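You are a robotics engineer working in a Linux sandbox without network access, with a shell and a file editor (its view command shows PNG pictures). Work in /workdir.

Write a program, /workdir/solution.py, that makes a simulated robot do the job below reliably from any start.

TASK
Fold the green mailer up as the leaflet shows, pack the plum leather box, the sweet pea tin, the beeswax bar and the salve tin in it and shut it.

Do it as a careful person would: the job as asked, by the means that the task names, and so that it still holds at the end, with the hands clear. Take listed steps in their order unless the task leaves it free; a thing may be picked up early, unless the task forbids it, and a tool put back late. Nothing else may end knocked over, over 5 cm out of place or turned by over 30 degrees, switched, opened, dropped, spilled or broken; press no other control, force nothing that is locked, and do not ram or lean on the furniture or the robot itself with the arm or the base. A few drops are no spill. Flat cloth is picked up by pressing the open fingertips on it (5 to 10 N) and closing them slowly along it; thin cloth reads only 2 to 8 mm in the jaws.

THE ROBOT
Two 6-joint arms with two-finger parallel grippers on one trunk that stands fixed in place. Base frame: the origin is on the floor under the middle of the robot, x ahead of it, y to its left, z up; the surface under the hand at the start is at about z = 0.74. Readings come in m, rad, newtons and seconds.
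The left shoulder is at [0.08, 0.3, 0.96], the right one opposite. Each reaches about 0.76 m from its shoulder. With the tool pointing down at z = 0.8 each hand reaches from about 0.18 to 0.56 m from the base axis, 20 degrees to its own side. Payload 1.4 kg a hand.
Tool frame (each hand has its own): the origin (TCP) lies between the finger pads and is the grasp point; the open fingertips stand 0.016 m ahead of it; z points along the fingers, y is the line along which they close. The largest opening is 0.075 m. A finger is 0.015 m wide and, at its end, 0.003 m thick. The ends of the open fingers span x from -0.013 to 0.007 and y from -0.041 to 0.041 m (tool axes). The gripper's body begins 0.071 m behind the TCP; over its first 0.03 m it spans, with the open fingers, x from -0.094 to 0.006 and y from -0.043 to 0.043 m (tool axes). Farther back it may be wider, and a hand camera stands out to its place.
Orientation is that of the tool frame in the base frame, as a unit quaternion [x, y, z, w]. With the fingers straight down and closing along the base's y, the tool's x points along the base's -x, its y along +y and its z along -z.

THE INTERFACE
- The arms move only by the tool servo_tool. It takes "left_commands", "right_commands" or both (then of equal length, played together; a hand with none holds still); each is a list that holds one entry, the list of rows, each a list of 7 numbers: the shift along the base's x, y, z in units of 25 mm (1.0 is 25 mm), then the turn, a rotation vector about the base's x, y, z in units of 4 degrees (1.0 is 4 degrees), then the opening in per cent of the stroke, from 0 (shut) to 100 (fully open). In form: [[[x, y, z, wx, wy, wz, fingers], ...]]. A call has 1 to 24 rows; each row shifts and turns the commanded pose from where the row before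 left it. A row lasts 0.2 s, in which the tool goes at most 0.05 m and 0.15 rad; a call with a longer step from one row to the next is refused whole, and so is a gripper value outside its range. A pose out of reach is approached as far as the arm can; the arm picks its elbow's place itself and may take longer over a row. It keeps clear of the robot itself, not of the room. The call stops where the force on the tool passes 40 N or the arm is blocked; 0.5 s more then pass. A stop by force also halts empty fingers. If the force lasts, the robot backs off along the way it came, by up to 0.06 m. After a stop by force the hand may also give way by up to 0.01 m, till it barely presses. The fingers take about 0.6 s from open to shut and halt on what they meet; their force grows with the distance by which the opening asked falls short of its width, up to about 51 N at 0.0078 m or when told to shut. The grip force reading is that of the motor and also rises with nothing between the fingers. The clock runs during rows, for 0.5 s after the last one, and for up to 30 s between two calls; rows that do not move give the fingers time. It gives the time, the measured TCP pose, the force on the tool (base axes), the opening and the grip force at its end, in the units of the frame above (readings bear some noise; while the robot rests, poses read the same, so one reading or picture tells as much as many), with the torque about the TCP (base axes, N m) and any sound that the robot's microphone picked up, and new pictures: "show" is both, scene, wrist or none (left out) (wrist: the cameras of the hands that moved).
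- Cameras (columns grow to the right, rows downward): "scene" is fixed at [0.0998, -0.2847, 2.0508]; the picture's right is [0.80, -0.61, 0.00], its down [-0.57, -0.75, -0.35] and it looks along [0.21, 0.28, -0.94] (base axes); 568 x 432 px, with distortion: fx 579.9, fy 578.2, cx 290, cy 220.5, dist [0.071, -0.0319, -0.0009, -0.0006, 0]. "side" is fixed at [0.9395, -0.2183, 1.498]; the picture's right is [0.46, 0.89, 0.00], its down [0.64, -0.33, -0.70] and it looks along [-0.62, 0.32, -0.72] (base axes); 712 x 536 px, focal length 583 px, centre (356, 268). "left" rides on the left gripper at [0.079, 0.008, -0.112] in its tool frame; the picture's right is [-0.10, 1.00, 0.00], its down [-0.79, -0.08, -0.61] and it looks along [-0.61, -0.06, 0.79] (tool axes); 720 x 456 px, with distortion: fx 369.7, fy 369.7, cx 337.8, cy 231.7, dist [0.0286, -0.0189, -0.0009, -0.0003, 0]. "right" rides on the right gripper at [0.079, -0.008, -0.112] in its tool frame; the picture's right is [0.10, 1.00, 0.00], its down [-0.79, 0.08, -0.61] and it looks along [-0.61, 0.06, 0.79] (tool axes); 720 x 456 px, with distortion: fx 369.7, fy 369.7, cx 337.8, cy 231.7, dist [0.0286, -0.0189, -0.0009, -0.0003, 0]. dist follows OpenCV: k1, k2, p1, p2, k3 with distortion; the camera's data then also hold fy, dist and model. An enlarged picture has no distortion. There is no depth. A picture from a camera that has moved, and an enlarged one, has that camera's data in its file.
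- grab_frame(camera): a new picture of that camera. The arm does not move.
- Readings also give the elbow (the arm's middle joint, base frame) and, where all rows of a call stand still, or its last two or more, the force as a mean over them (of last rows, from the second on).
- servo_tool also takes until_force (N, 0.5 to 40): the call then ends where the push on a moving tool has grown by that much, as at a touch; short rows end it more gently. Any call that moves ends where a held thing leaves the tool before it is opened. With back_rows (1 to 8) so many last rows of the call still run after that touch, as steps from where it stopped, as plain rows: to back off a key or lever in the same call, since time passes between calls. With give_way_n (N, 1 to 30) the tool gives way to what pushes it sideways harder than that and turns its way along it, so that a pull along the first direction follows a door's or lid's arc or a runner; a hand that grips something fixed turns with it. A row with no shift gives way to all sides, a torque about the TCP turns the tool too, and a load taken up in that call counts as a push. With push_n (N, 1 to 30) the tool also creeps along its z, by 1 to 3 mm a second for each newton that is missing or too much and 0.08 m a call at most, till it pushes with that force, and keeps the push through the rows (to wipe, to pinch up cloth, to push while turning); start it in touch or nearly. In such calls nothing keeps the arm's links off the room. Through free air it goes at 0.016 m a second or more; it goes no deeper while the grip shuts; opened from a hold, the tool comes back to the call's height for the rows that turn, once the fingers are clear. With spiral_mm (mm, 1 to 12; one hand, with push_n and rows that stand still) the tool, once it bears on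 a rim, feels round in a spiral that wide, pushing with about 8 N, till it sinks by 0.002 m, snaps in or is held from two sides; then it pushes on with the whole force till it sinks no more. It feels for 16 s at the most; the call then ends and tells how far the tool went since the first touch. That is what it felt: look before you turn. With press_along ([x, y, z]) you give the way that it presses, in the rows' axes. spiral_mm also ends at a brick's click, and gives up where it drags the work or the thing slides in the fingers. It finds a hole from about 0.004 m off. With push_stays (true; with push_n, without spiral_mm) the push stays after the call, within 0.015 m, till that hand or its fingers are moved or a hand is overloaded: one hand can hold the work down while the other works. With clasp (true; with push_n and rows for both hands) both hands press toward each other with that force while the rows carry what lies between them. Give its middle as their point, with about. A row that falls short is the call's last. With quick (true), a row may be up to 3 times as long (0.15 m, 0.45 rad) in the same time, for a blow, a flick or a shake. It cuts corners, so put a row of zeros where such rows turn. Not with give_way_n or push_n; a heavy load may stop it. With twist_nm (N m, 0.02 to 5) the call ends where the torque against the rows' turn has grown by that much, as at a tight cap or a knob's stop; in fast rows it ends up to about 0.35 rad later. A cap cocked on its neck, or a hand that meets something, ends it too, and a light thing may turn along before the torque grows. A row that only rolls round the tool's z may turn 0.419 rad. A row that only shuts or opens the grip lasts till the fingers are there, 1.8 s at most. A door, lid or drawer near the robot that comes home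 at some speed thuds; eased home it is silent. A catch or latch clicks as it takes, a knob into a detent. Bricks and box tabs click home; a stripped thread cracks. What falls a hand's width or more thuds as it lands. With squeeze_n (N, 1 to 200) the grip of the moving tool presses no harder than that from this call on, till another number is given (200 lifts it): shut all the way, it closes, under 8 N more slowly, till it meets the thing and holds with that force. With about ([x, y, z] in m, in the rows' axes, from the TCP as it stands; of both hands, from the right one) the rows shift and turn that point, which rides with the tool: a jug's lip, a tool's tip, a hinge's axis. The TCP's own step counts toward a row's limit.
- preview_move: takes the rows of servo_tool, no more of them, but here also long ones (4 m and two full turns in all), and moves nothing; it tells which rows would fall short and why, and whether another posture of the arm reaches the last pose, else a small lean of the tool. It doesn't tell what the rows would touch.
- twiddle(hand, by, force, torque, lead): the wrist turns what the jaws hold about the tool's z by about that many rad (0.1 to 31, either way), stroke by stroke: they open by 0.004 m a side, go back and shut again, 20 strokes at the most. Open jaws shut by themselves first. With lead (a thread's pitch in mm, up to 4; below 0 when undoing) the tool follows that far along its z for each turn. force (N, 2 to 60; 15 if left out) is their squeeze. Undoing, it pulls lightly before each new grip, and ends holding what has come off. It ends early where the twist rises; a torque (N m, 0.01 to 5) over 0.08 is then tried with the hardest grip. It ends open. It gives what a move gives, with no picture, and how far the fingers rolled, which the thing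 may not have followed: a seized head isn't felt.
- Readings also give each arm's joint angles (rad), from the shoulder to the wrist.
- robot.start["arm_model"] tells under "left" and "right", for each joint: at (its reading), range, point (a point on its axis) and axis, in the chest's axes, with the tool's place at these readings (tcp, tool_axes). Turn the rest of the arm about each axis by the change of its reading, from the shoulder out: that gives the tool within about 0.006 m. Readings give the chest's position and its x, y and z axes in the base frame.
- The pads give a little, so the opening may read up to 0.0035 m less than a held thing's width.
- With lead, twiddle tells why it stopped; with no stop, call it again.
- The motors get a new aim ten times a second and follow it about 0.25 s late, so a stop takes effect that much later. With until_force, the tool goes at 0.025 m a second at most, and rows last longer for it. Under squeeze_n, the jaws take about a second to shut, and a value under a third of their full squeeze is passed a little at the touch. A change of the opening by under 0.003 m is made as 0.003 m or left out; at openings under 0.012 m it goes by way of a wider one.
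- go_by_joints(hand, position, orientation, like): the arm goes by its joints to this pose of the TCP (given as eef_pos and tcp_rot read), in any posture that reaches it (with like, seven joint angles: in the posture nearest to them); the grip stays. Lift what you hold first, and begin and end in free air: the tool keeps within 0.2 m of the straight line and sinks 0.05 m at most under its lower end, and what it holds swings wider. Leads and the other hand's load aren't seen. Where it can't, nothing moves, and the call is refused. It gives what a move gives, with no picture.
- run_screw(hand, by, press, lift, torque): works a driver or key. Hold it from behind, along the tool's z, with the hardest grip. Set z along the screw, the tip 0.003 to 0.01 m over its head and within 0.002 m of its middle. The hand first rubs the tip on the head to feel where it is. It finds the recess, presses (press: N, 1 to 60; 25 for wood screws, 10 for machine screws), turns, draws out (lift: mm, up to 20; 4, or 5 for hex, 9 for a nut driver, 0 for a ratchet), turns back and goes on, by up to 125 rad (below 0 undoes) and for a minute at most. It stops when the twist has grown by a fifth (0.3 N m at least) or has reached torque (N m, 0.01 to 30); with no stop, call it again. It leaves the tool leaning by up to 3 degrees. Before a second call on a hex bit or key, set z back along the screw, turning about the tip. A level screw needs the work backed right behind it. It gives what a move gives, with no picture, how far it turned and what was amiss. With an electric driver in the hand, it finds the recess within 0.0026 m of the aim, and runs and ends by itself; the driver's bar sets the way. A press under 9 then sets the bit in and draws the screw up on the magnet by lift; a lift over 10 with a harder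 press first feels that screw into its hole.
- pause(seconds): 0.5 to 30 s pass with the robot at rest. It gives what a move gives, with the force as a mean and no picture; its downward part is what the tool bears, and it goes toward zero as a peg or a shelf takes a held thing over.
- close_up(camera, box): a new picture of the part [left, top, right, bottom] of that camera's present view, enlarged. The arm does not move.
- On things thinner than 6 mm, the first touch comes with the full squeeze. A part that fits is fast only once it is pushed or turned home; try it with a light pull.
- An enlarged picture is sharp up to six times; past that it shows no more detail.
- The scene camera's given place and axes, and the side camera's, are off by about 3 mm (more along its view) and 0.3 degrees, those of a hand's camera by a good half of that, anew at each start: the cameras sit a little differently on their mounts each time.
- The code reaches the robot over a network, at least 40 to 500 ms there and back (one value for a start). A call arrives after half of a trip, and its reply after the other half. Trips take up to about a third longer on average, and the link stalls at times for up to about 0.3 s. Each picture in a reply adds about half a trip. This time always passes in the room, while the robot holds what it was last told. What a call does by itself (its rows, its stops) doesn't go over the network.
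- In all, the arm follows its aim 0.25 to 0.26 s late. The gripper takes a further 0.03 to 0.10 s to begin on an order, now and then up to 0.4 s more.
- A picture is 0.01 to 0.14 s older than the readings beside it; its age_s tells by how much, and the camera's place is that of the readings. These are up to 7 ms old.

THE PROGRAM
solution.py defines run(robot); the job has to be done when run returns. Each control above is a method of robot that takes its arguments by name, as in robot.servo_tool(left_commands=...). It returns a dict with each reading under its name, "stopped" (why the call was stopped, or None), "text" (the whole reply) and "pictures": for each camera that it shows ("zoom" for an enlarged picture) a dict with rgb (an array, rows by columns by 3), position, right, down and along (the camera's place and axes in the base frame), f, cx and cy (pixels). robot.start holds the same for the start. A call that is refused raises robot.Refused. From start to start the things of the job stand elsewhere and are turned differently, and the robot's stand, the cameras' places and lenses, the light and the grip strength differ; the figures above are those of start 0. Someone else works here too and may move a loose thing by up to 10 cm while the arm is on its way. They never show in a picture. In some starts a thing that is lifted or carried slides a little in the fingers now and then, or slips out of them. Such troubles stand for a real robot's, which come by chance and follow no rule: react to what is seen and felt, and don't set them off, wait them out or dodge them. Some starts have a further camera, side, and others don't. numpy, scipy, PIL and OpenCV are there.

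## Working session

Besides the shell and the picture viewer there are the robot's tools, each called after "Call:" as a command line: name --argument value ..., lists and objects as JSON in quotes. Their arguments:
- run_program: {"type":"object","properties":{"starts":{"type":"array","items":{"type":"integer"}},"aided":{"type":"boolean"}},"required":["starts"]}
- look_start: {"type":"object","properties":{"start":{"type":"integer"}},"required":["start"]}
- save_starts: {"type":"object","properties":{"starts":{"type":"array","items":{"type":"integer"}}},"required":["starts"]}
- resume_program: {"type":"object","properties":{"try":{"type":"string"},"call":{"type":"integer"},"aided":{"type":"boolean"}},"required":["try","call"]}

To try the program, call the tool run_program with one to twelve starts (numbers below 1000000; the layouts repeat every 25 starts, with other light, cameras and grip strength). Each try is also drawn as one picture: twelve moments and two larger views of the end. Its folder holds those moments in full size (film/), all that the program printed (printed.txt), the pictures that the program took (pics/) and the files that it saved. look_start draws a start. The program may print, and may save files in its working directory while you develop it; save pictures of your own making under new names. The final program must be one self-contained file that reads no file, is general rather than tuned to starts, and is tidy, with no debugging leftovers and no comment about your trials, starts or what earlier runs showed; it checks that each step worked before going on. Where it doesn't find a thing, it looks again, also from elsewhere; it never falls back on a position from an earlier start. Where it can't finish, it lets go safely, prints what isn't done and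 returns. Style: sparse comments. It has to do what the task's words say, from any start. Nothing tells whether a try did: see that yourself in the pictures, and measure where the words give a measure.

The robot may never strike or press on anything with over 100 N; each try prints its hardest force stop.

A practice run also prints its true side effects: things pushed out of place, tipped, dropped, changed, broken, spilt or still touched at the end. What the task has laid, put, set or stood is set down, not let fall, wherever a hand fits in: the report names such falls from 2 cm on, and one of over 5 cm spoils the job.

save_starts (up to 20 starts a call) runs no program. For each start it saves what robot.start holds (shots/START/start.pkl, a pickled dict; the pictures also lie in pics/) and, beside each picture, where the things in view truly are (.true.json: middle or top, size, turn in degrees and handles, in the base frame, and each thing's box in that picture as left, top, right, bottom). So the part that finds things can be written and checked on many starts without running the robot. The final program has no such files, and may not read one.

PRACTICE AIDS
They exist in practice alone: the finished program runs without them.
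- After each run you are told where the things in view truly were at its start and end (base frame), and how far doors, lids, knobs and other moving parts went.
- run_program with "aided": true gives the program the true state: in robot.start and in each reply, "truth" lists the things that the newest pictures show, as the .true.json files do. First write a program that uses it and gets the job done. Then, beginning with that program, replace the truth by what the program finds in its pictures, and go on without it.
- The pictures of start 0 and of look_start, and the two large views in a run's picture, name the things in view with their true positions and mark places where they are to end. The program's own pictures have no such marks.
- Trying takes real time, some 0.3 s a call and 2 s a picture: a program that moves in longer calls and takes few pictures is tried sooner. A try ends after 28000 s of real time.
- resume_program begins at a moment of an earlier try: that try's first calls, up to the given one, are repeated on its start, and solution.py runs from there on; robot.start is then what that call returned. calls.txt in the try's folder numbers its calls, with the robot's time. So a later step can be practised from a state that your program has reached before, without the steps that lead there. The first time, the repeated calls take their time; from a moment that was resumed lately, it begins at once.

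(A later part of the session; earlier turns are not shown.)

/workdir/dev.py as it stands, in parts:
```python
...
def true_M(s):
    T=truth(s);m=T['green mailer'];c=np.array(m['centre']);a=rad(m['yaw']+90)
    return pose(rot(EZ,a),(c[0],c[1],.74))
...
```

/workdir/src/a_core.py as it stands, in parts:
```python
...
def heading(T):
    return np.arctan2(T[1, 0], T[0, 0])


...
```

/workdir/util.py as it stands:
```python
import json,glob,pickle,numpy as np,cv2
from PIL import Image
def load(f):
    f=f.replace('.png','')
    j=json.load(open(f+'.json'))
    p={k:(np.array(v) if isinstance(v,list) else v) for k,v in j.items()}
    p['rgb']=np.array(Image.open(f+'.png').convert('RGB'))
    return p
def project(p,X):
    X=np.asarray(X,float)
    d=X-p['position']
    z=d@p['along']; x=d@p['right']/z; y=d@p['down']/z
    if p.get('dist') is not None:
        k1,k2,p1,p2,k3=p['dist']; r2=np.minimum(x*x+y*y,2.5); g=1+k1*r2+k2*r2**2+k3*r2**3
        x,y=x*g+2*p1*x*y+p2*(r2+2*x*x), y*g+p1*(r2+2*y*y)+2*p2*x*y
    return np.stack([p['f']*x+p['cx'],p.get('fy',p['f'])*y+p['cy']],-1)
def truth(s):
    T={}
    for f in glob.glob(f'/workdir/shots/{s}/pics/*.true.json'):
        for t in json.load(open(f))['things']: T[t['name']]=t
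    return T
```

```bash
cd /workdir; cat src/g_work.py src/h_job.py src/x_base.py exp.py; cat t7.py
```

```text
def facing(z, x):
    z = unit(z)
    x = unit(x - z * (z @ x))
    return np.c_[x, np.cross(z, x), z]


def by_tip(R, point, tip=TIP):
    return pose(R, point - R @ tip)


def upright(most):
    return ORIENTATIONS[-ORIENTATIONS[:, 2, 2] > np.cos(rad(most))]


def crease(fold, angle):
    """About the torque that bends a crease on."""
    return PANELS[fold].length * (0.75 + angle / 400)


def rest_after(angle):
    return 0.58 * (angle - 12)


DIRECTIONS = np.array([unit(d) for d in product((-1, -0.4, 0, 0.4, 1), repeat=3) if max(map(abs, d)) == 1])
HOLD, PRY, SQUEEZE, SPAN = 20, 5, 28, 0.07
STEPWISE = False
HOLDING = np.array([rot(EZ, rad(turn)) @ DOWN @ rot(EY, rad(lean)) for turn in range(0, 360, 30) for lean in (-12, 0, 12, 24)])
PARKED = {hand: Aim(pose(facing(-EZ, np.array([-0.5, s, 0])), (0.31, 0.3 * s, 0.93)), 0.04) for hand, s in SIDE.items()}


class Plan:
    """A stroke of one hand from a free entry on, with the pose in which the other hand holds the mailer down."""

    def __init__(self, cost, hand, entry, path, hold=None):
        self.cost, self.hand, self.entry, self.path, self.hold = cost, hand, entry, path, hold


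def best_plan(plans, what, good=10):
    found = []
    for plan in filter(None, plans):
        found.append(plan)
        if plan.cost < good:
            break
    if not found:
        raise Failure(f'no hand can get at the {what}')
    return min(found, key=lambda plan: plan.cost)


class Hands(Sight):
    """Travel through free space, and holding the mailer down."""

    holding = None

    def space(self, changes=None):
        return Space(self.belief.poses(changes), self.fixtures + list(self.things.values()))

    def ways(self, goals):
        """Clear ways for the hands, taken in the order given, or None."""
        now, ways, alone = {hand: arm.aim for hand, arm in self.arms.items()}, {}, self.space()
        for hand, goal in goals.items():
            other, gap = now[OTHER[hand]], max(now[hand].gap, goal.gap)
            space = alone.beside(OTHER[hand], other.T, other.gap, other.push)
            if space.cost(hand, goal.T[None], gap)[0] > alone.cost(hand, goal.T[None], gap)[0] + TIGHT:
                return None
            way = route(hand, now[hand].T, goal.T, gap, space)
            if not way:
                return None
            ways[hand] = [Aim(T, goal.gap if k > len(way) // 3 else now[hand].gap) for k, T in enumerate(way)] + [goal]
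            now[hand] = goal
        return ways

    def together(self, ways):
        balls = []
        for hand, way in ways.items():
            at = spread(self.arms[hand].aim, way, 0.045, 0.135)[1]
            balls.append(body(hand, solve_joints(hand, np.array([at(t).T for t in np.arange(1, 20) / 20])), STROKE, COARSE))
        return apart(*balls).min() > ARM_MARGIN

    def arrange(self, goals, last=False):
        """Bring the hands to these aims through free space."""
        goals = {hand: goal for hand, goal in goals.items()
                 if max(*distance(self.arms[hand].aim.T, goal.T), abs(self.arms[hand].aim.gap - goal.gap)) > 1e-4}
        if not goals:
            return
        if self.holding in goals:
            self.let_go()
        ways = self.ways(goals) or len(goals) > 1 and self.ways(dict(reversed(goals.items())))
        if not ways:
            if last:
                raise Failure('there is no clear way for the hands')
            self.arrange(PARKED, True)
            return self.arrange(goals, True)
        for batch in [ways] if len(ways) > 1 and self.together(ways) else [dict([way]) for way in ways.items()]:
            self.move(batch, 0.045, 0.135)

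    def way_off(self, hand, T, gap, space):
        """The nearest free pose to which a hand gets straight from where it touches."""
        lengths = np.arange(0.007, 0.08, 0.007)
        poses = pose(p=DIRECTIONS[:, None] * lengths[:, None]) @ T
        near = space.cost(hand, poses[:, 1], gap, 0.009)
        poses = poses[np.argsort(near)[:30]]
        cost = space.cost(hand, poses.reshape(-1, 4, 4), gap, 0.009).reshape(poses.shape[:2])
        total = np.cumsum(cost, 1) / 4 + 6 * cost + 400 * lengths + 3 * (poses[:, -1:, :3, 3] - T[:3, 3]) @ T[:3, 2] / lengths[-1]
        return poses[:, 2:].reshape(-1, 4, 4)[total[:, 2:].argmin()]

    def holder(self, hand, names, spaces, points, pushes):
        """The best pose in which an open hand holds the mailer down against these pushes, its lack of room and its drawbacks."""
        M, poses = self.belief.M, self.belief.poses()
        grid = np.array([(x, y, CARD) for x in np.arange(-0.05, 0.26, 0.025) for y in np.arange(-0.224, 0.23, 0.032)])
        T = M @ by_tip(HOLDING[None], grid[:, None]).reshape(-1, 4, 4)
        if self.holding == hand:
            T = np.r_[T, [self.arms[hand].aim.T]]
        for jaw in (1, -1):
            tips = T[:, :3] @ (0, jaw * SPAN / 2, TIP[2], 1)
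            T = T[np.min([PANELS[name].beyond(apply(inv(poses[name]), tips)[:, :2]) for name in names], 0) < -0.009]
        twist = np.abs(np.cross(T[:, None, :3, 3] - points, pushes)[..., 2]).max(1)
        wish = (twist / 0.12) ** 2 + (deg(np.arccos(-T[:, 2, 2])) / 8) ** 2 + 4 * np.any(T != self.arms[hand].aim.T, (1, 2))
        strokes = np.stack([pose(p=0.03 * EZ) @ T] + [T] * len(spaces), 1)
        best, worst = choose(hand, strokes, [Station(spaces[0], SPAN)] + [Station(space, SPAN, -HOLD * EZ) for space in spaces], wish)
        return T[best], worst, wish[best]

    def held(self, cost, hand, entry, path, states, supports=('floor',)):
        """The plan for a stroke through these states with a hold by the other hand, or None."""
        spaces = [self.space(state).beside(hand, aim.T, aim.gap, aim.push) for state, aim in zip(states, path)]
        points, pushes = np.array([apply(aim.T, TIP) for aim in path]), np.array([aim.push for aim in path])
        hold, tight, drawback = self.holder(OTHER[hand], supports, spaces, points, pushes)
        log('   plan', hand, round(cost), round(tight), round(drawback, 1), (apply(inv(self.belief.M), hold[:3, 3]) * 1000).round())
        return Plan(cost + tight + drawback, hand, entry, path, hold) if tight < TIGHT else None

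    def begin(self, plan, force=HOLD):
        """Go to the plan's entry, hold the mailer down, look from close by and move the plan to where the mailer is seen."""
        other, before, goals = OTHER[plan.hand], self.belief.M, {plan.hand: plan.entry}
        stays = plan.hold is None or self.holding == other and np.all(plan.hold == self.arms[other].aim.T)
        if not stays:
            goals[other] = Aim(shifted(plan.hold, 0.03 * EZ), SPAN)
        self.arrange(goals)
        if plan.hold is not None and self.holding != other:
            self.arrange({other: Aim(shifted(plan.hold, 0.03 * EZ), SPAN)})
            self.move({other: [Aim(shifted(plan.hold, 0.009 * EZ))]}, 0.012)
            self.touch({other: [Aim(plan.hold), Aim(plan.hold, SPAN, -2 * EZ, 3), Aim(plan.hold, SPAN, -force * EZ)]})
            self.holding = other
        self.look([plan.hand])
        change = self.belief.M @ inv(before)
        return [Aim(change @ aim.T, aim.gap, change[:3, :3] @ aim.push) for aim in plan.path]

    def touch(self, paths):
        """A slow move into contact; a force stop at the first touch is no harm."""
        try:
            self.move(paths, 0.003)
        except Stopped:
            self.move(paths, 0.002)

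    def let_go(self):
        hand, self.holding = self.holding, None
        if hand:
            T = self.arms[hand].aim.T
            self.move({hand: [Aim(T, push=-2 * EZ), Aim(shifted(T, 0.005 * EZ), rows=1.5), Aim(shifted(T, 0.03 * EZ))]}, 0.02)

    def creased(self, state):
        for fold, angle in state.items():
            self.belief.set(fold, max(self.belief[fold][0], rad(rest_after(angle))), rad(4 + angle / 25))


class Work(Hands):
    """The strokes that fold the card."""

    def plan_pry(self, hand, fold, name, spots, way, angle):
        M, gap, clear = self.belief.M, 0.05, 0.011
        out, along, axis = M[:3, :3] @ way, M[:3, :3] @ np.cross(EZ, way), M[:3, :3] @ PANELS[fold].axis
        angles = np.r_[0, steps(0, angle, 10)]
        states = [{fold: a} for a in angles]
        frames, strokes, wish = [self.belief.poses(state)[name] for state in states], [], []
        for spot, jaw, lean in product(spots, (1, -1), range(-12, 13, 4)):
            R = rot(along, rad(5)) @ facing(-EZ, jaw * along) @ rot(EY, rad(lean))
            edge = np.array([apply(T, spot) for T in frames])
            edge[0] += clear * out
            strokes.append(by_tip(R, np.r_[[edge[0] + 0.035 * EZ], edge], TIP + (0.006 * np.sign(lean), jaw * gap / 2, 0)))
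            wish.append((lean / 3) ** 2)
        lift = crease(fold, 20) * rad(angle) / np.linalg.norm(np.diff(edge[1:], axis=0), axis=1).sum()
        pushes = [0 * EZ] + [rot(axis, rad(a)) @ (min(a / 10, 1) * lift * EZ - PRY * out) for a in angles[1:]]
        stations = [Station(self.space(), gap)] + [Station(self.space(state), gap, push) for state, push in zip(states, pushes)]
        best, worst = choose(hand, np.array(strokes), stations, wish)
        if worst < TIGHT:
            entry, *path = strokes[best]
            return self.held(worst + wish[best], hand, Aim(entry, gap), [Aim(T, gap, p) for T, p in zip(path, pushes)], states)

    def pry(self, plan):
        """Lift a flat panel by the friction of a finger pad against its edge."""
        hand, (beside, edge, *arc) = plan.hand, self.begin(plan)
        out = unit(beside.T[:3, 3] - edge.T[:3, 3])
        self.move({hand: [Aim(shifted(beside.T, 0.008 * EZ))]}, 0.012)
        self.settle([hand], 0.004)
        self.touch({hand: [Aim(beside.T, push=-2 * EZ)]})
        self.move({hand: [Aim(edge.T, push=-1.5 * EZ), Aim(edge.T, push=edge.push - EZ)]}, 0.005)
        miss = self.arms[hand].T[:3, 3] - edge.T[:3, 3]
        if abs(miss @ out) < 0.011:
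            self.move({hand: [Aim(shifted(aim.T, miss), push=aim.push) for aim in arc]}, 0.009)
            self.report()
        T = self.arms[hand].aim.T
        self.move({hand: [Aim(shifted(T, d * out + h * EZ)) for d, h in ((0.003, 0), (0.014, 0.012), (0.014, 0.03))]}, 0.015)

    def plan_hoist(self, hand, wall, angle):
        M, s, angles = self.belief.M, SIDE[hand], steps(0, angle, 12)
        turns = np.array([hinge(PANELS[wall].point, PANELS[wall].axis, rad(a)) for a in angles])
        leans = range(-12, 13, 4)
        grips = [by_tip(rot(EX, rad(lean)) @ facing(-EZ, x * EY), mm(-100 * PANELS[wall].axis[1], 133 * s, 3.3 + 0.1 * abs(lean)))
                 for x in (1, -1) for lean in leans]
        strokes = np.array([M @ np.concatenate([[shifted(T, 0.04 * EZ)], turns @ T]) for T in grips])
        states = [{wall: a} for a in angles]
        stations = [Station(self.space(), STROKE)] + [Station(self.space(state), 0.064) for state in states]
        best, worst = choose(hand, strokes, stations, [(lean / 5) ** 2 for lean in leans] * 2)
        if worst < TIGHT:
            entry, *path = strokes[best]
            return self.held(worst, hand, Aim(entry, STROKE), [Aim(T, STROKE, EZ) for T in path], states)

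    def hoist(self, plan):
        """Start a wall's fold by taking its raised ear by both edges and turning it."""
        hand, (grip, *arc) = plan.hand, self.begin(plan)
        arm = self.arms[hand]
        self.move({hand: [Aim(shifted(grip.T, 0.022 * EZ))]}, 0.012)
        self.settle([hand], 0.003)
        self.move({hand: [Aim(shifted(grip.T, 0.007 * EZ))]}, 0.008)
        self.touch({hand: [Aim(grip.T, push=-EZ)]})
        self.move({hand: [Aim(grip.T, 0, -EZ)]}, rest=2, squeeze_n=SQUEEZE)
        if arm.gap > 0.05:
            self.move({hand: [Aim(aim.T, 0, aim.push) for aim in arc]}, 0.01, 0.08)
            self.report()
            self.move({hand: [Aim(aim.T) for aim in arc[::-1][:len(arc) // 2 + 1]]}, 0.015, 0.11)
        T = arm.aim.T
        self.move({hand: [Aim(T, STROKE)]}, squeeze_n=200)
        self.move({hand: [Aim(shifted(T, -0.04 * T[:3, 2]))]}, 0.02)

    def behind(self, hand, names, spot, frame):
        """Puts the shut fingers, however they are turned, against the panels' outer face with their tips at the spot."""
        centres, radii, jaws = FINE[hand]
        near = (jaws != 0) & (centres[:, 2] > -0.03)
        centres, radii = centres[near] - TIP, radii[near]

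        def place(R):
            X = centres @ R.transpose(0, 2, 1) @ frame[:3, :3]
            flat = (X[..., :2] + spot[:2]).reshape(-1, 2)
            over = np.min([PANELS[name].beyond(flat) for name in names], 0).reshape(X.shape[:2]) < 0.003
            sink = np.where(over, X[..., 2] + radii, 0).max(1)
            points = apply(frame, spot) - sink[:, None] * frame[:3, 2]
            return by_tip(R, points), (sink / 0.003) ** 2 + 8 * (1 + R[:, 2, 2]) ** 2 + 4 * (1 - R[:, :, 2] @ frame[:3, 2])

        return place

    def plan_push(self, hand, names, spots, states, supports=('floor',)):
        frames = [self.belief.poses(state)[names[0]] for state in states]
        spots, stations, other = np.broadcast_to(spots, (len(states), 3)), [], OTHER[hand]
        for k, (state, frame, spot) in enumerate(zip(states, frames, spots)):
            a, b = max(k - 1, 0), max(k, 1)
            work = sum(crease(fold, state[fold]) * rad(states[b][fold] - states[a][fold]) for fold in state)
            push = min(k, 1) * work / np.linalg.norm(apply(frames[b], spot) - apply(frames[a], spot)) * frame[:3, 2]
            stations.append(Station(self.space(state), 0, push, self.behind(hand, names, spot, frame)))
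        path, worst = steer(hand, stations)
        for again in (True, False):
            if worst > TIGHT:
                log('   steer', hand, worst)
                return None
            aims = [Aim(T, 0, station.push) for T, station in zip(path, stations)]
            plan = self.held(worst, hand, None, aims, states, supports)
            if plan:
                space = self.space().beside(other, plan.hold, SPAN, -HOLD * EZ)
                plan.entry, plan.states = Aim(self.way_off(hand, path[0], 0, space), 0), states
                return plan
            if again:
                points, pushes = np.array([T[:3, 3] for T in path]), np.array([station.push for station in stations])
                guess = [station.space.beside(hand, by_tip(facing(f[:3, 2] * 0.3 - EZ - 0.7 * SIDE[hand] * EY, -EX), p), 0)
                         for station, f, p in zip(stations, frames, points)]
                hold = self.holder(other, supports, guess, points, pushes)[0]
                for station in stations:
                    station.space = station.space.beside(other, hold, SPAN, -HOLD * EZ)
                path, worst = steer(hand, stations)

    def push(self, plan, press=0.0):
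        """Fold through the plan's states with shut fingertips."""
        hand, path = plan.hand, self.begin(plan)
        self.move({hand: path[:1]}, 0.008)
        if STEPWISE:
            for k in range(1, len(path), 2):
                self.move({hand: path[k:k + 2]}, 0.014)
                self.report()
        else:
            self.move({hand: path[1:]}, 0.014)
        last = path[-1]
        if press:
            self.move({hand: [Aim(last.T, 0, last.push + press * unit(last.push))]}, rest=1)
        self.report()
        self.creased(plan.states[-1])
        rests, other = self.belief.angles, self.arms[OTHER[hand]].aim
        back = [aim.T for aim, state in zip(path, plan.states) if any(state[fold] > rests[fold] - 25 for fold in state)]
        off = self.way_off(hand, back[0], 0, self.space().beside(OTHER[hand], other.T, other.gap, other.push))
        self.move({hand: [Aim(T) for T in back[::-1] + [off]]}, 0.025)


class Job(Work):
    def find_mailer(self, views):
        belief = self.belief
        belief.set('place', (0.38, 0, 0), belief.first[belief.at['place']])
        if belief.search(views, 0.208, rad(45)) < 0.4:
            return False
        seen, found = sum(belief.fit(views).values())
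        return found > max(40, 0.5 * seen)

    def lookouts(self, turn, lean, height, aside):
        """Clear poses from which the hands' cameras see the blank."""
        middle, space, aims = apply(self.belief.M, (0.03, 0, 0)), self.space(), {}
        for hand, s in SIDE.items():
            R = rot(EZ, -s * rad(turn)) @ DOWN @ rot(EY, rad(lean[0])) @ rot(EX, s * rad(lean[1]))
            wanted = middle + 0.11 * R[:, 0] * (1, 1, 0) + (0, s * aside, height)
            offsets = np.array(list(product(steps(-0.1, 0.1, 0.025), s * steps(0, 0.12, 0.03), (0, 0.03))))
            T = pose(R, wanted + offsets)
            cost = space.cost(hand, T, SPAN, 0.012) + 1e3 * (s * (T[:, 1, 3] - middle[1] / 2) < 0.12)
            aims[hand] = Aim(T[(cost + 100 * np.linalg.norm(offsets, axis=1)).argmin()], SPAN)
            space = space.beside(hand, aims[hand].T, SPAN)
        return aims

    def survey(self):
        pictures = self.robot.start['pictures']
        self.fixed = {camera: self.view(camera, pictures[camera]) for camera in ('scene', 'side') if camera in pictures}
        if not self.find_mailer([self.fixed['scene']]):
            self.move({hand: [Aim(shifted(arm.T, 0.03 * EZ)), PARKED[hand]] for hand, arm in self.arms.items()})
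            if not self.find_mailer([self.grab(camera) for camera in self.fixed]):
                raise Failure('the flat mailer was not found')
        else:
            self.belief.fit([self.view(camera, picture) for camera, picture in pictures.items() if camera != 'scene'])
        M = self.belief.M
        self.fixtures = [(M @ pose(rot(EY, rad(27)), (0.335, 0, 0)) @ pose(p=(0.1, 0, 0.1)), mm(100, 500, 260)),
                         (M @ pose(p=(0.1, -0.65, 0)), mm(400, 200, 150))]
        for arm in self.arms.values():
            arm.aim = Aim(arm.T, STROKE)
        for lookout in ((100, (10, 10), 0.1, 0.06), (30, (0, -14), 0.13, 0.08), (85, (-12, 0), 0.08, 0.03)):
            self.arrange(self.lookouts(*lookout))
            self.look(HANDS)


import pickle, os, time, traceback
np.set_printoptions(suppress=True, precision=3, linewidth=200)
LOG = open('log.txt', 'w')
def log(*a):
    print(*a, file=LOG, flush=True)
SHORT = lambda k: k.replace('left ', 'L').replace('right ', 'R').replace(' wall', '').replace('wall ', '').replace('lid wing', 'wing').replace('front ear', 'fe').replace('back ear', 'be').replace('lid tuck', 'tuck').replace(' flap', '')
LONG = {SHORT(n): n for n in FOLDS}
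ITEM_NAMES = ('plum leather box', 'sweet pea tin', 'beeswax bar', 'salve tin')
def tool(down, across):
    z = unit(down); x = unit(np.asarray(across, float) - z * (z @ across))
    return np.c_[x, np.cross(z, x), z]
class _P(pickle.Pickler):
    def persistent_id(s, o):
        if isinstance(o, type) and globals().get(o.__name__) is o: return o.__name__
class _U(pickle.Unpickler):
    def persistent_load(s, n): return globals()[n]
class X(Job):
    cheat = False
    def __init__(s, robot):
        s.n = 0; s.fing = {}; s.ang = {}; s.data = []; s.t = 0; s.trueM = None; s.true = {}; s.seen = set()
        super().__init__(robot)
        s.note(robot.start); log('wall clock', time.strftime('%X'))
    def note(s, r):
        for t in r.get('truth') or []:
            s.true[t['name']] = t
            if 'now' in t and t['name'].startswith('green'): s.ang[SHORT(t['name'][13:])] = t['now']; s.seen.add(SHORT(t['name'][13:]))
            if t['name'] == 'green mailer': s.trueM = pose(rot(EZ, rad(t['yaw'] + 90)), t['centre'][:2] + [.74]); s.tilt = t['tilt']; s.truez = t['centre'][2]
    def true_things(s):
        for n in ITEM_NAMES:
            if n in s.true: t = s.true[n]; s.things[n] = pose(rot(EZ, rad(t['yaw'])), t['centre']), np.array(t['size']) / 2
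    def show_truth(s, tag, belief=True):
        if s.trueM is None:
            log('  ', tag, s.n, f'{s.t:.0f}s', s.belief['place'], ' '.join(f'{SHORT(k)}:{v:.0f}' for k, v in s.belief.angles.items() if abs(v) > .6)); return
        b = s.belief.angles
        log('  ', tag, s.n, f'{s.t:.0f}s', 'dM', (apply(inv(s.M), s.trueM[:3, 3])[:2] * 1000).round(1).tolist(), round(deg(rotvec(s.trueM[:3, :3] @ s.M[:3, :3].T))[2], 1), f'tilt{s.tilt}' if s.tilt else '',
            ' '.join(f"{k}:{v:.0f}{'' if k in s.seen else '?'}" + (f'({b[LONG[k]]:.0f})' if k in LONG and abs(b[LONG[k]] - v) > 1.5 else '') for k, v in sorted(s.ang.items()) if abs(v) > .6 or k in LONG and abs(b[LONG[k]]) > 1.5))
        s.seen = set()
    def adopt(s):
        s.belief.set('place', (*s.trueM[:2, 3], heading(s.trueM)), [1e-3, 1e-3, .01])
        for k, v in s.ang.items():
            if k in LONG: s.belief.set(LONG[k], rad(v), .01)
    def look(s, cameras=None, folds=()):
        tally = super().look(cameras, folds)
        s.show_truth('LOOK ' + str(sum(tally.values()).astype(int).tolist()))
        if s.cheat: s.adopt()
        return tally
    def report(s):
        s.zoom('side' if 'side' in s.fixed else 'scene', s.outline()); s.show_truth('MID')
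        for h, a in s.arms.items():
            if np.abs(a.aim.push).max() > .5 and a.aim.push[2] > -15:
                d = solve_joints(h, a.sent) - a.q
                fr = FRICTION + FRICTION_RISE * np.abs(loads(h, a.q, a.push)); tau = STIFFNESS * (d - a.way * fr); J = np.array([give(h, a.q, e) * STIFFNESS for e in np.eye(3)]); w = 1 / (STIFFNESS * fr)
                F = np.linalg.lstsq(J.T * w[:, None], tau * w, rcond=None)[0]
                log('      force', h, (F @ s.M[:3, :3]).round(1), 'ff', (a.aim.push @ s.M[:3, :3]).round(1))
    M = property(lambda s: s.belief.M)
    def checkpoint(s, name):
        d = dict(s.__dict__); d.pop('robot'); d['data'] = []
        _P(open(f'ck_{name}.pkl', 'wb')).dump(d); log('CHECKPOINT', name, s.n, f't={s.t}', time.strftime('%X'), f'cpu {time.process_time():.0f}')
    @classmethod
    def restore(c, robot, f):
        s = c.__new__(c); s.__dict__.update(_U(open('/workdir/runs/' + f, 'rb')).load()); s.robot = robot; s.n0 = s.n
        return s
    def call(s, control, **k):
        before = {h: a.q.copy() for h, a in s.arms.items()}
        s.n += 1
        r = super().call(control, **k); s.t = r.get('time', s.t); s.note(r)
        if control == 'servo_tool':
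            extra = [l[:150] for l in r['text'].split('\n') if not l.startswith(('time', 'left_', 'right_', 'chest', 'left joints', 'right joints', 'truth', 'stopped')) and l]
            log(s.n, f'{s.t:.0f}s', *[f"{h[0]} {s.tip(h).round().astype(int).tolist()} e{((a.T[:3,3]-a.aim.T[:3,3])@s.M[:3,:3]*1000).round(0).astype(int).tolist()} F{a.force.round().astype(int).tolist()} g{a.gap*1000:.0f}" for h, a in s.arms.items() if h + '_commands' in k], (r['stopped'] or '')[:90], extra or '')
            for h, a in s.arms.items():
                if h + '_commands' in k:
                    s.data.append(dict(n=s.n, h=h, q=a.q, before=before[h], cmd=solve_joints(h, a.sent), wanted=a.wanted, way=a.way, push=a.aim.push, rows=k[h + '_commands'][0], F=a.force))
            pickle.dump(s.data, open('data.pkl', 'wb'))
        return r
    def tip(s, h):
        return (apply(inv(s.M) @ s.arms[h].T, (0, s.fing.get(h, 0) * s.arms[h].gap / 2, .016)) * 1000).round(1)
    def at(s, p, R, f=0, gap=.075, push=(0, 0, 0)):
        a = Aim(s.M @ pose(R, np.array(p) / 1000 - R @ np.array([0, f * gap / 2, .016])), gap, s.M[:3, :3] @ push); a.f = f
        return a
    def go(s, left=None, right=None, settle=False, **k):
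        P = {h: v if isinstance(v, list) else [v] for h, v in (('left', left), ('right', right)) if v is not None}
        for h, v in P.items():
            for a in v:
                s.fing[h] = getattr(a, 'f', 0)
                if joint_room(solve_joints(h, a.T)) < .02: log('   TIGHT', h, solve_joints(h, a.T))
        r = s.move(P, **k)
        if settle: s.settle(P)
        return r
def guard(f):
    def run(robot):
        try: f(robot)
        except Exception:
            log(traceback.format_exc()[-900:])
        log('END', time.strftime('%X'), f'cpu {time.process_time():.0f}')
    return run
def after(x,fold,*others):
    x.belief.loosen('place',[.002,.002,.015])
    for o in others: x.belief.loosen(o,rad(4))
    x.look(folds=[fold])
def start_wall(x,wall,angle):
    w=1 if wall=='back' else -1
    for k in range(3):
        plans={h:x.plan_pry(h,f'{h} {wall} ear',f'{h} {wall} ear',[mm(w*a,s*166.6,0) for a in (88,96,104)],s*EY,44) for h,s in SIDE.items()}
        p=best_plan(plans.values(),'ear',0); ear=f'{p.hand} {wall} ear'
        x.pry(p); x.creased({ear:40}); after(x,ear)
        if x.belief.angles[ear]>9: break
    x.checkpoint(wall+'pry')
    p=best_plan((x.plan_hoist(p.hand,wall,a) for a in (angle,angle-10,angle-20)),'ear',60)
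    x.hoist(p); x.creased({wall:50}); after(x,wall,ear); x.checkpoint(wall+'hoist')
    return ear
@guard
def run(robot):
    global STEPWISE
    x=X(robot); x.true_things()
    x.survey(); x.checkpoint('survey')
    ear=start_wall(x,'back',65)
    S=[{'back':a} for a in steps(x.belief.angles['back']-1,92,13)]
    x.push(best_plan((x.plan_push(h,(h+' wing','lid','tuck'),mm(a,SIDE[h]*b,0),S) for a,b in ((225,116),(185,116),(165,112)) for h in sorted(HANDS,key=lambda h:h==x.holding)),'wing',16))
    after(x,'back','lid',ear); x.checkpoint('half')
    A=steps(x.belief.angles['back']-1,168,13);S=[{'back':a} for a in A]
    STEPWISE=True
    x.push(best_plan((x.plan_push(h,('lid',h+' wing'),[mm(200,s*np.interp(a,(50,105),(115,y)),0) for a in A],S,(OTHER[h]+' outer',OTHER[h]+' inner')) for y in (20,60,90) for h,s in SIDE.items()),'lid',40),1)
    after(x,'back','lid',ear); x.checkpoint('back')
from t5 import *
import dev
dev.log=lambda *a:None
os_=dev.steer
def st_(h,S):
    r=os_(h,S); L.append(r[0] and ([round(s.space.cost(h,T[None],0,push=s.push)[0]) for s,T in zip(S,r[0])], [round(deg(distance(A,B)[1])) for A,B in zip(r[0],r[0][1:])])); return r
dev.steer=st_
for st in (2,16,5,8,0,20,1,4):
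  w=job(st);M=w.belief.M;print(st,M[:2,3],round(deg(heading(M))))
  w.belief.set('back',rad(24),.01)
  A=steps(22,141,12);S=[{'back':a} for a in A]
  for h,s in SIDE.items():
    row=[]
    for sp in ((200,112),(170,110),(225,112)):
      L=[];t=time.time();p=w.plan_push(h,(h+' wing','lid','tuck'),[mm(sp[0]+(170-sp[0])*k,s*(sp[1]-30*k),0) for k in np.interp(A,(60,120),(0,1))],S,(OTHER[h]+' outer',OTHER[h]+' inner')); row.append((sp,p and (round(p.cost),(apply(inv(M),p.entry.T[:3,3])*1000).round().tolist()),len(L)))
    print('  ',h,*row,round(time.time()-t,1))
    if not p: print('      ',L[-1])
```

```bash
cd /workdir
cat t5.py dev.py sub.py mk.sh | head -90
python3 - <<'E'
import sys; sys.path.insert(0,'/workdir')
import dev, numpy as np
for s in range(25):
    M=dev.true_M(s); print(s,M[:2,3].round(3),round(np.degrees(dev.heading(M))),end=' | ')
E
```

```text
from dev import *
class Fake:
    def __init__(s,st): s.start=pickle.load(open(f'shots/{st}/start.pkl','rb'))
def job(st):
    w=Job(Fake(st));M=true_M(st);w.belief.set('place',(*M[:2,3],heading(M)),.001)
    w.fixtures = [(M @ pose(rot(EY, rad(27)), (0.335, 0, 0)) @ pose(p=(0.1, 0, 0.1)), mm(100, 500, 260)),(M @ pose(p=(0.1, -0.65, 0)), mm(400, 200, 150))]
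    for n,t in truth(st).items():
        if n in ('plum leather box', 'sweet pea tin', 'beeswax bar', 'salve tin'): w.things[n]=pose(rot(EZ, rad(t['yaw'])), t['centre']), np.array(t['size']) / 2
    return w
if __name__=='__main__':
  ims=[]
  for st in range(25):
    w=job(st);M=w.belief.M;row=[];t=time.time()
    for h,s in SIDE.items():
        a=w.plan_pry('back',h,h+' wing',[mm(x,s*155.2,0) for x in (200,214,228)],s*EY,35,.012)
        row.append(a and (round(a[0]),round(deg(np.arccos(-a[2][0][2,2]))),(apply(inv(M),a[4][:3,3])*1000).round().astype(int).tolist()))
    print(st,M[:2,3],round(deg(heading(M))),row,round(time.time()-t,1))
    if st in (0,8,20):
        for L in ((30, (0, -14), 0.13, 0.08), (85, (-12, 0), 0.08, 0.03), (100, (14, 14), 0.09, 0.05)):
            A={h:w.lookout(h,*L) for h in HANDS};print('   ',[deg(solve_joints(h,A[h].T)).round() for h in HANDS])
            ims.append(draw(w.belief.poses(),[(h,A[h].T,.07) for h in HANDS],M[:3,3]+.1*EZ,az=180,el=60,size=.9))
  grid(ims,3)
import sys,glob,pickle,json,time
from util import load,truth,Image
for _f in sorted(glob.glob('/workdir/src/[a-w]_*.py')):
    exec(compile(open(_f).read(),_f,'exec'))
np.set_printoptions(suppress=True,precision=3,linewidth=200)
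def true_M(s):
    T=truth(s);m=T['green mailer'];c=np.array(m['centre']);a=rad(m['yaw']+90)
    return pose(rot(EZ,a),(c[0],c[1],.74))
def grid(ims,cols,w=None,out='/workdir/pics/a.png'):
    w=w or ims[0].shape[1];h=int(w*ims[0].shape[0]/ims[0].shape[1])
    ims=[cv2.resize(i,(w,h),interpolation=cv2.INTER_AREA) for i in ims]
    while len(ims)%cols: ims.append(ims[0]*0)
    Image.fromarray(np.vstack([np.hstack(ims[i:i+cols]) for i in range(0,len(ims),cols)])).save(out)
def draw(panels,hands,centre,az=-35,el=30,size=.6,boxes=(),W=480,text=''):
    """orthographic sketch; hands: list of (hand,T,gap)"""
    f=np.array([np.cos(rad(el))*np.cos(rad(az)),np.cos(rad(el))*np.sin(rad(az)),-np.sin(rad(el))]);r=unit(np.cross(f,EZ));d=np.cross(f,r)
    P=lambda X:np.round(np.c_[(X-centre)@r,(X-centre)@d]*W/size+(W/2,W*.45)).astype(np.int32)
    im=np.full((W*3//4,W,3),235,np.uint8);items=[]
    for n,T in panels.items():
        X=apply(T,np.c_[PANELS[n].rings[0],np.zeros(len(PANELS[n].rings[0]))]);items.append(((X.mean(0)-centre)@f+(1 if X[:,2].max()<.745 else 0),'p',X,abs(T[:3,2]@unit([.3,.5,.8]))))
    for T,h in list(boxes)+STAND[:1]:
        C=apply(T,np.array([[a,b,c] for a in(-1,1) for b in(-1,1) for c in(-1,1)])*h);items.append((-9,'b',C,0))
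    for h,T,g in hands:
        X,rr=body(h,solve_joints(h,T),g,FINE)
        for x,a in zip(X[0],rr): items.append(((x-centre)@f,'s',x[None],(a,h)))
    for _,k,X,e in sorted(items,key=lambda i:-i[0]):
        if k=='p': cv2.fillPoly(im,[P(X)],(40,int(110+90*e),60));cv2.polylines(im,[P(X)],True,(0,60,0),1)
        elif k=='b':
            U=P(X)
            for i in range(8):
                for j in (1,2,4):
                    if not i&j: cv2.line(im,tuple(U[i]),tuple(U[i|j]),(120,120,120),1)
        else:
            cv2.circle(im,tuple(P(X)[0]),max(1,int(e[0]*W/size)),(200,120,110) if e[1]=='left' else (110,130,210),-1);cv2.circle(im,tuple(P(X)[0]),max(1,int(e[0]*W/size)),(60,60,60),1)
    cv2.putText(im,text,(4,14),0,.45,(0,0,0))
    return im
def overlay(v,poses,marks=True):
    im=np.clip(255*(v.rgb/255)**.75,0,255).astype(np.uint8).copy()
    im[v.hidden>0,2]=170
    for name,p in PANELS.items():
        X=apply(poses[name],np.c_[p.rings[0],np.full(len(p.rings[0]),CARD*(apply(inv(poses[name]),v.T[:3,3])[2]>0))])
        if v.depth(X).min()>.01 and not marks: cv2.polylines(im,[np.round(v.project(X)*16).astype(np.int32)],True,(255,255,0),1,cv2.LINE_AA,4)
    if marks:
      for name,sp,uv,n in v.edges(poses,PANELS):
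        if not len(sp): continue
        off=v.green_ends(uv,n,np.full(len(uv),4.))
        for u,o in zip(uv,off): cv2.circle(im,tuple(np.round(u).astype(int)),1,(255,255,0) if abs(o)<2 else (255,0,0),-1)
    return im
def start_views(s):
    st=pickle.load(open(f'/workdir/shots/{s}/start.pkl','rb'))
    J={h:np.delete(st[h+'_joint angles'],2) for h in HANDS}
    return {c:View(c,p,J) for c,p in st['pictures'].items()}
def hide(b,v,gaps=(.075,.075)):
    b.aim(v)
    v.hide([(lambda X,r:(X[0],r))(*body(h,v.joints[h]+b[h+' joints'],g,FINE)) for h,g in zip(HANDS,gaps)],STAND[:1])
def sub(f,a,b,n=1):
    f='/workdir/'+f
    s=open(f).read(); assert s.count(a)>=1,(f,a); open(f,'w').write(s.replace(a,b) if n==0 else s.replace(a,b,n))
def cut(f,a,b,new):
    f='/workdir/'+f
    s=open(f).read(); i=s.index(a); j=s.index(b,i+1) if b else len(s); open(f,'w').write(s[:i]+new+s[j:])
#!/bin/bash
cd /workdir; cat src/[a-w]_*.py src/x_base.py $@ > solution.py; python3 -m py_compile solution.py
0 [0.307 0.091] 25 | 1 [0.306 0.019] -25 | 2 [0.376 0.053] -3 | 3 [0.345 0.069] -11 | 4 [ 0.302 -0.008] -4 | 5 [ 0.435 -0.029] 3 | 6 [0.415 0.062] 9 | 7 [ 0.341 -0.006] -11 | 8 [ 0.434 -0.129] -11 | 9 [ 0.378 -0.022] 15 | 10 [ 0.371 -0.09 ] -14 | 11 [0.319 0.061] 21 | 12 [ 0.347 -0.072] 16 | 13 [ 0.386 -0.133] 19 | 14 [0.333 0.052] 2 | 15 [0.312 0.016] 24 | 16 [0.422 0.034] -5 | 17 [0.42 0.08] 26 | 18 [0.419 0.033] -12 | 19 [ 0.34 -0.02] 5 | 20 [0.453 0.027] 27 | 21 [ 0.363 -0.022] -2 | 22 [ 0.38  -0.007] 1 | 23 [0.35  0.087] -23 | 24 [0.36  0.037] -22 | 
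```

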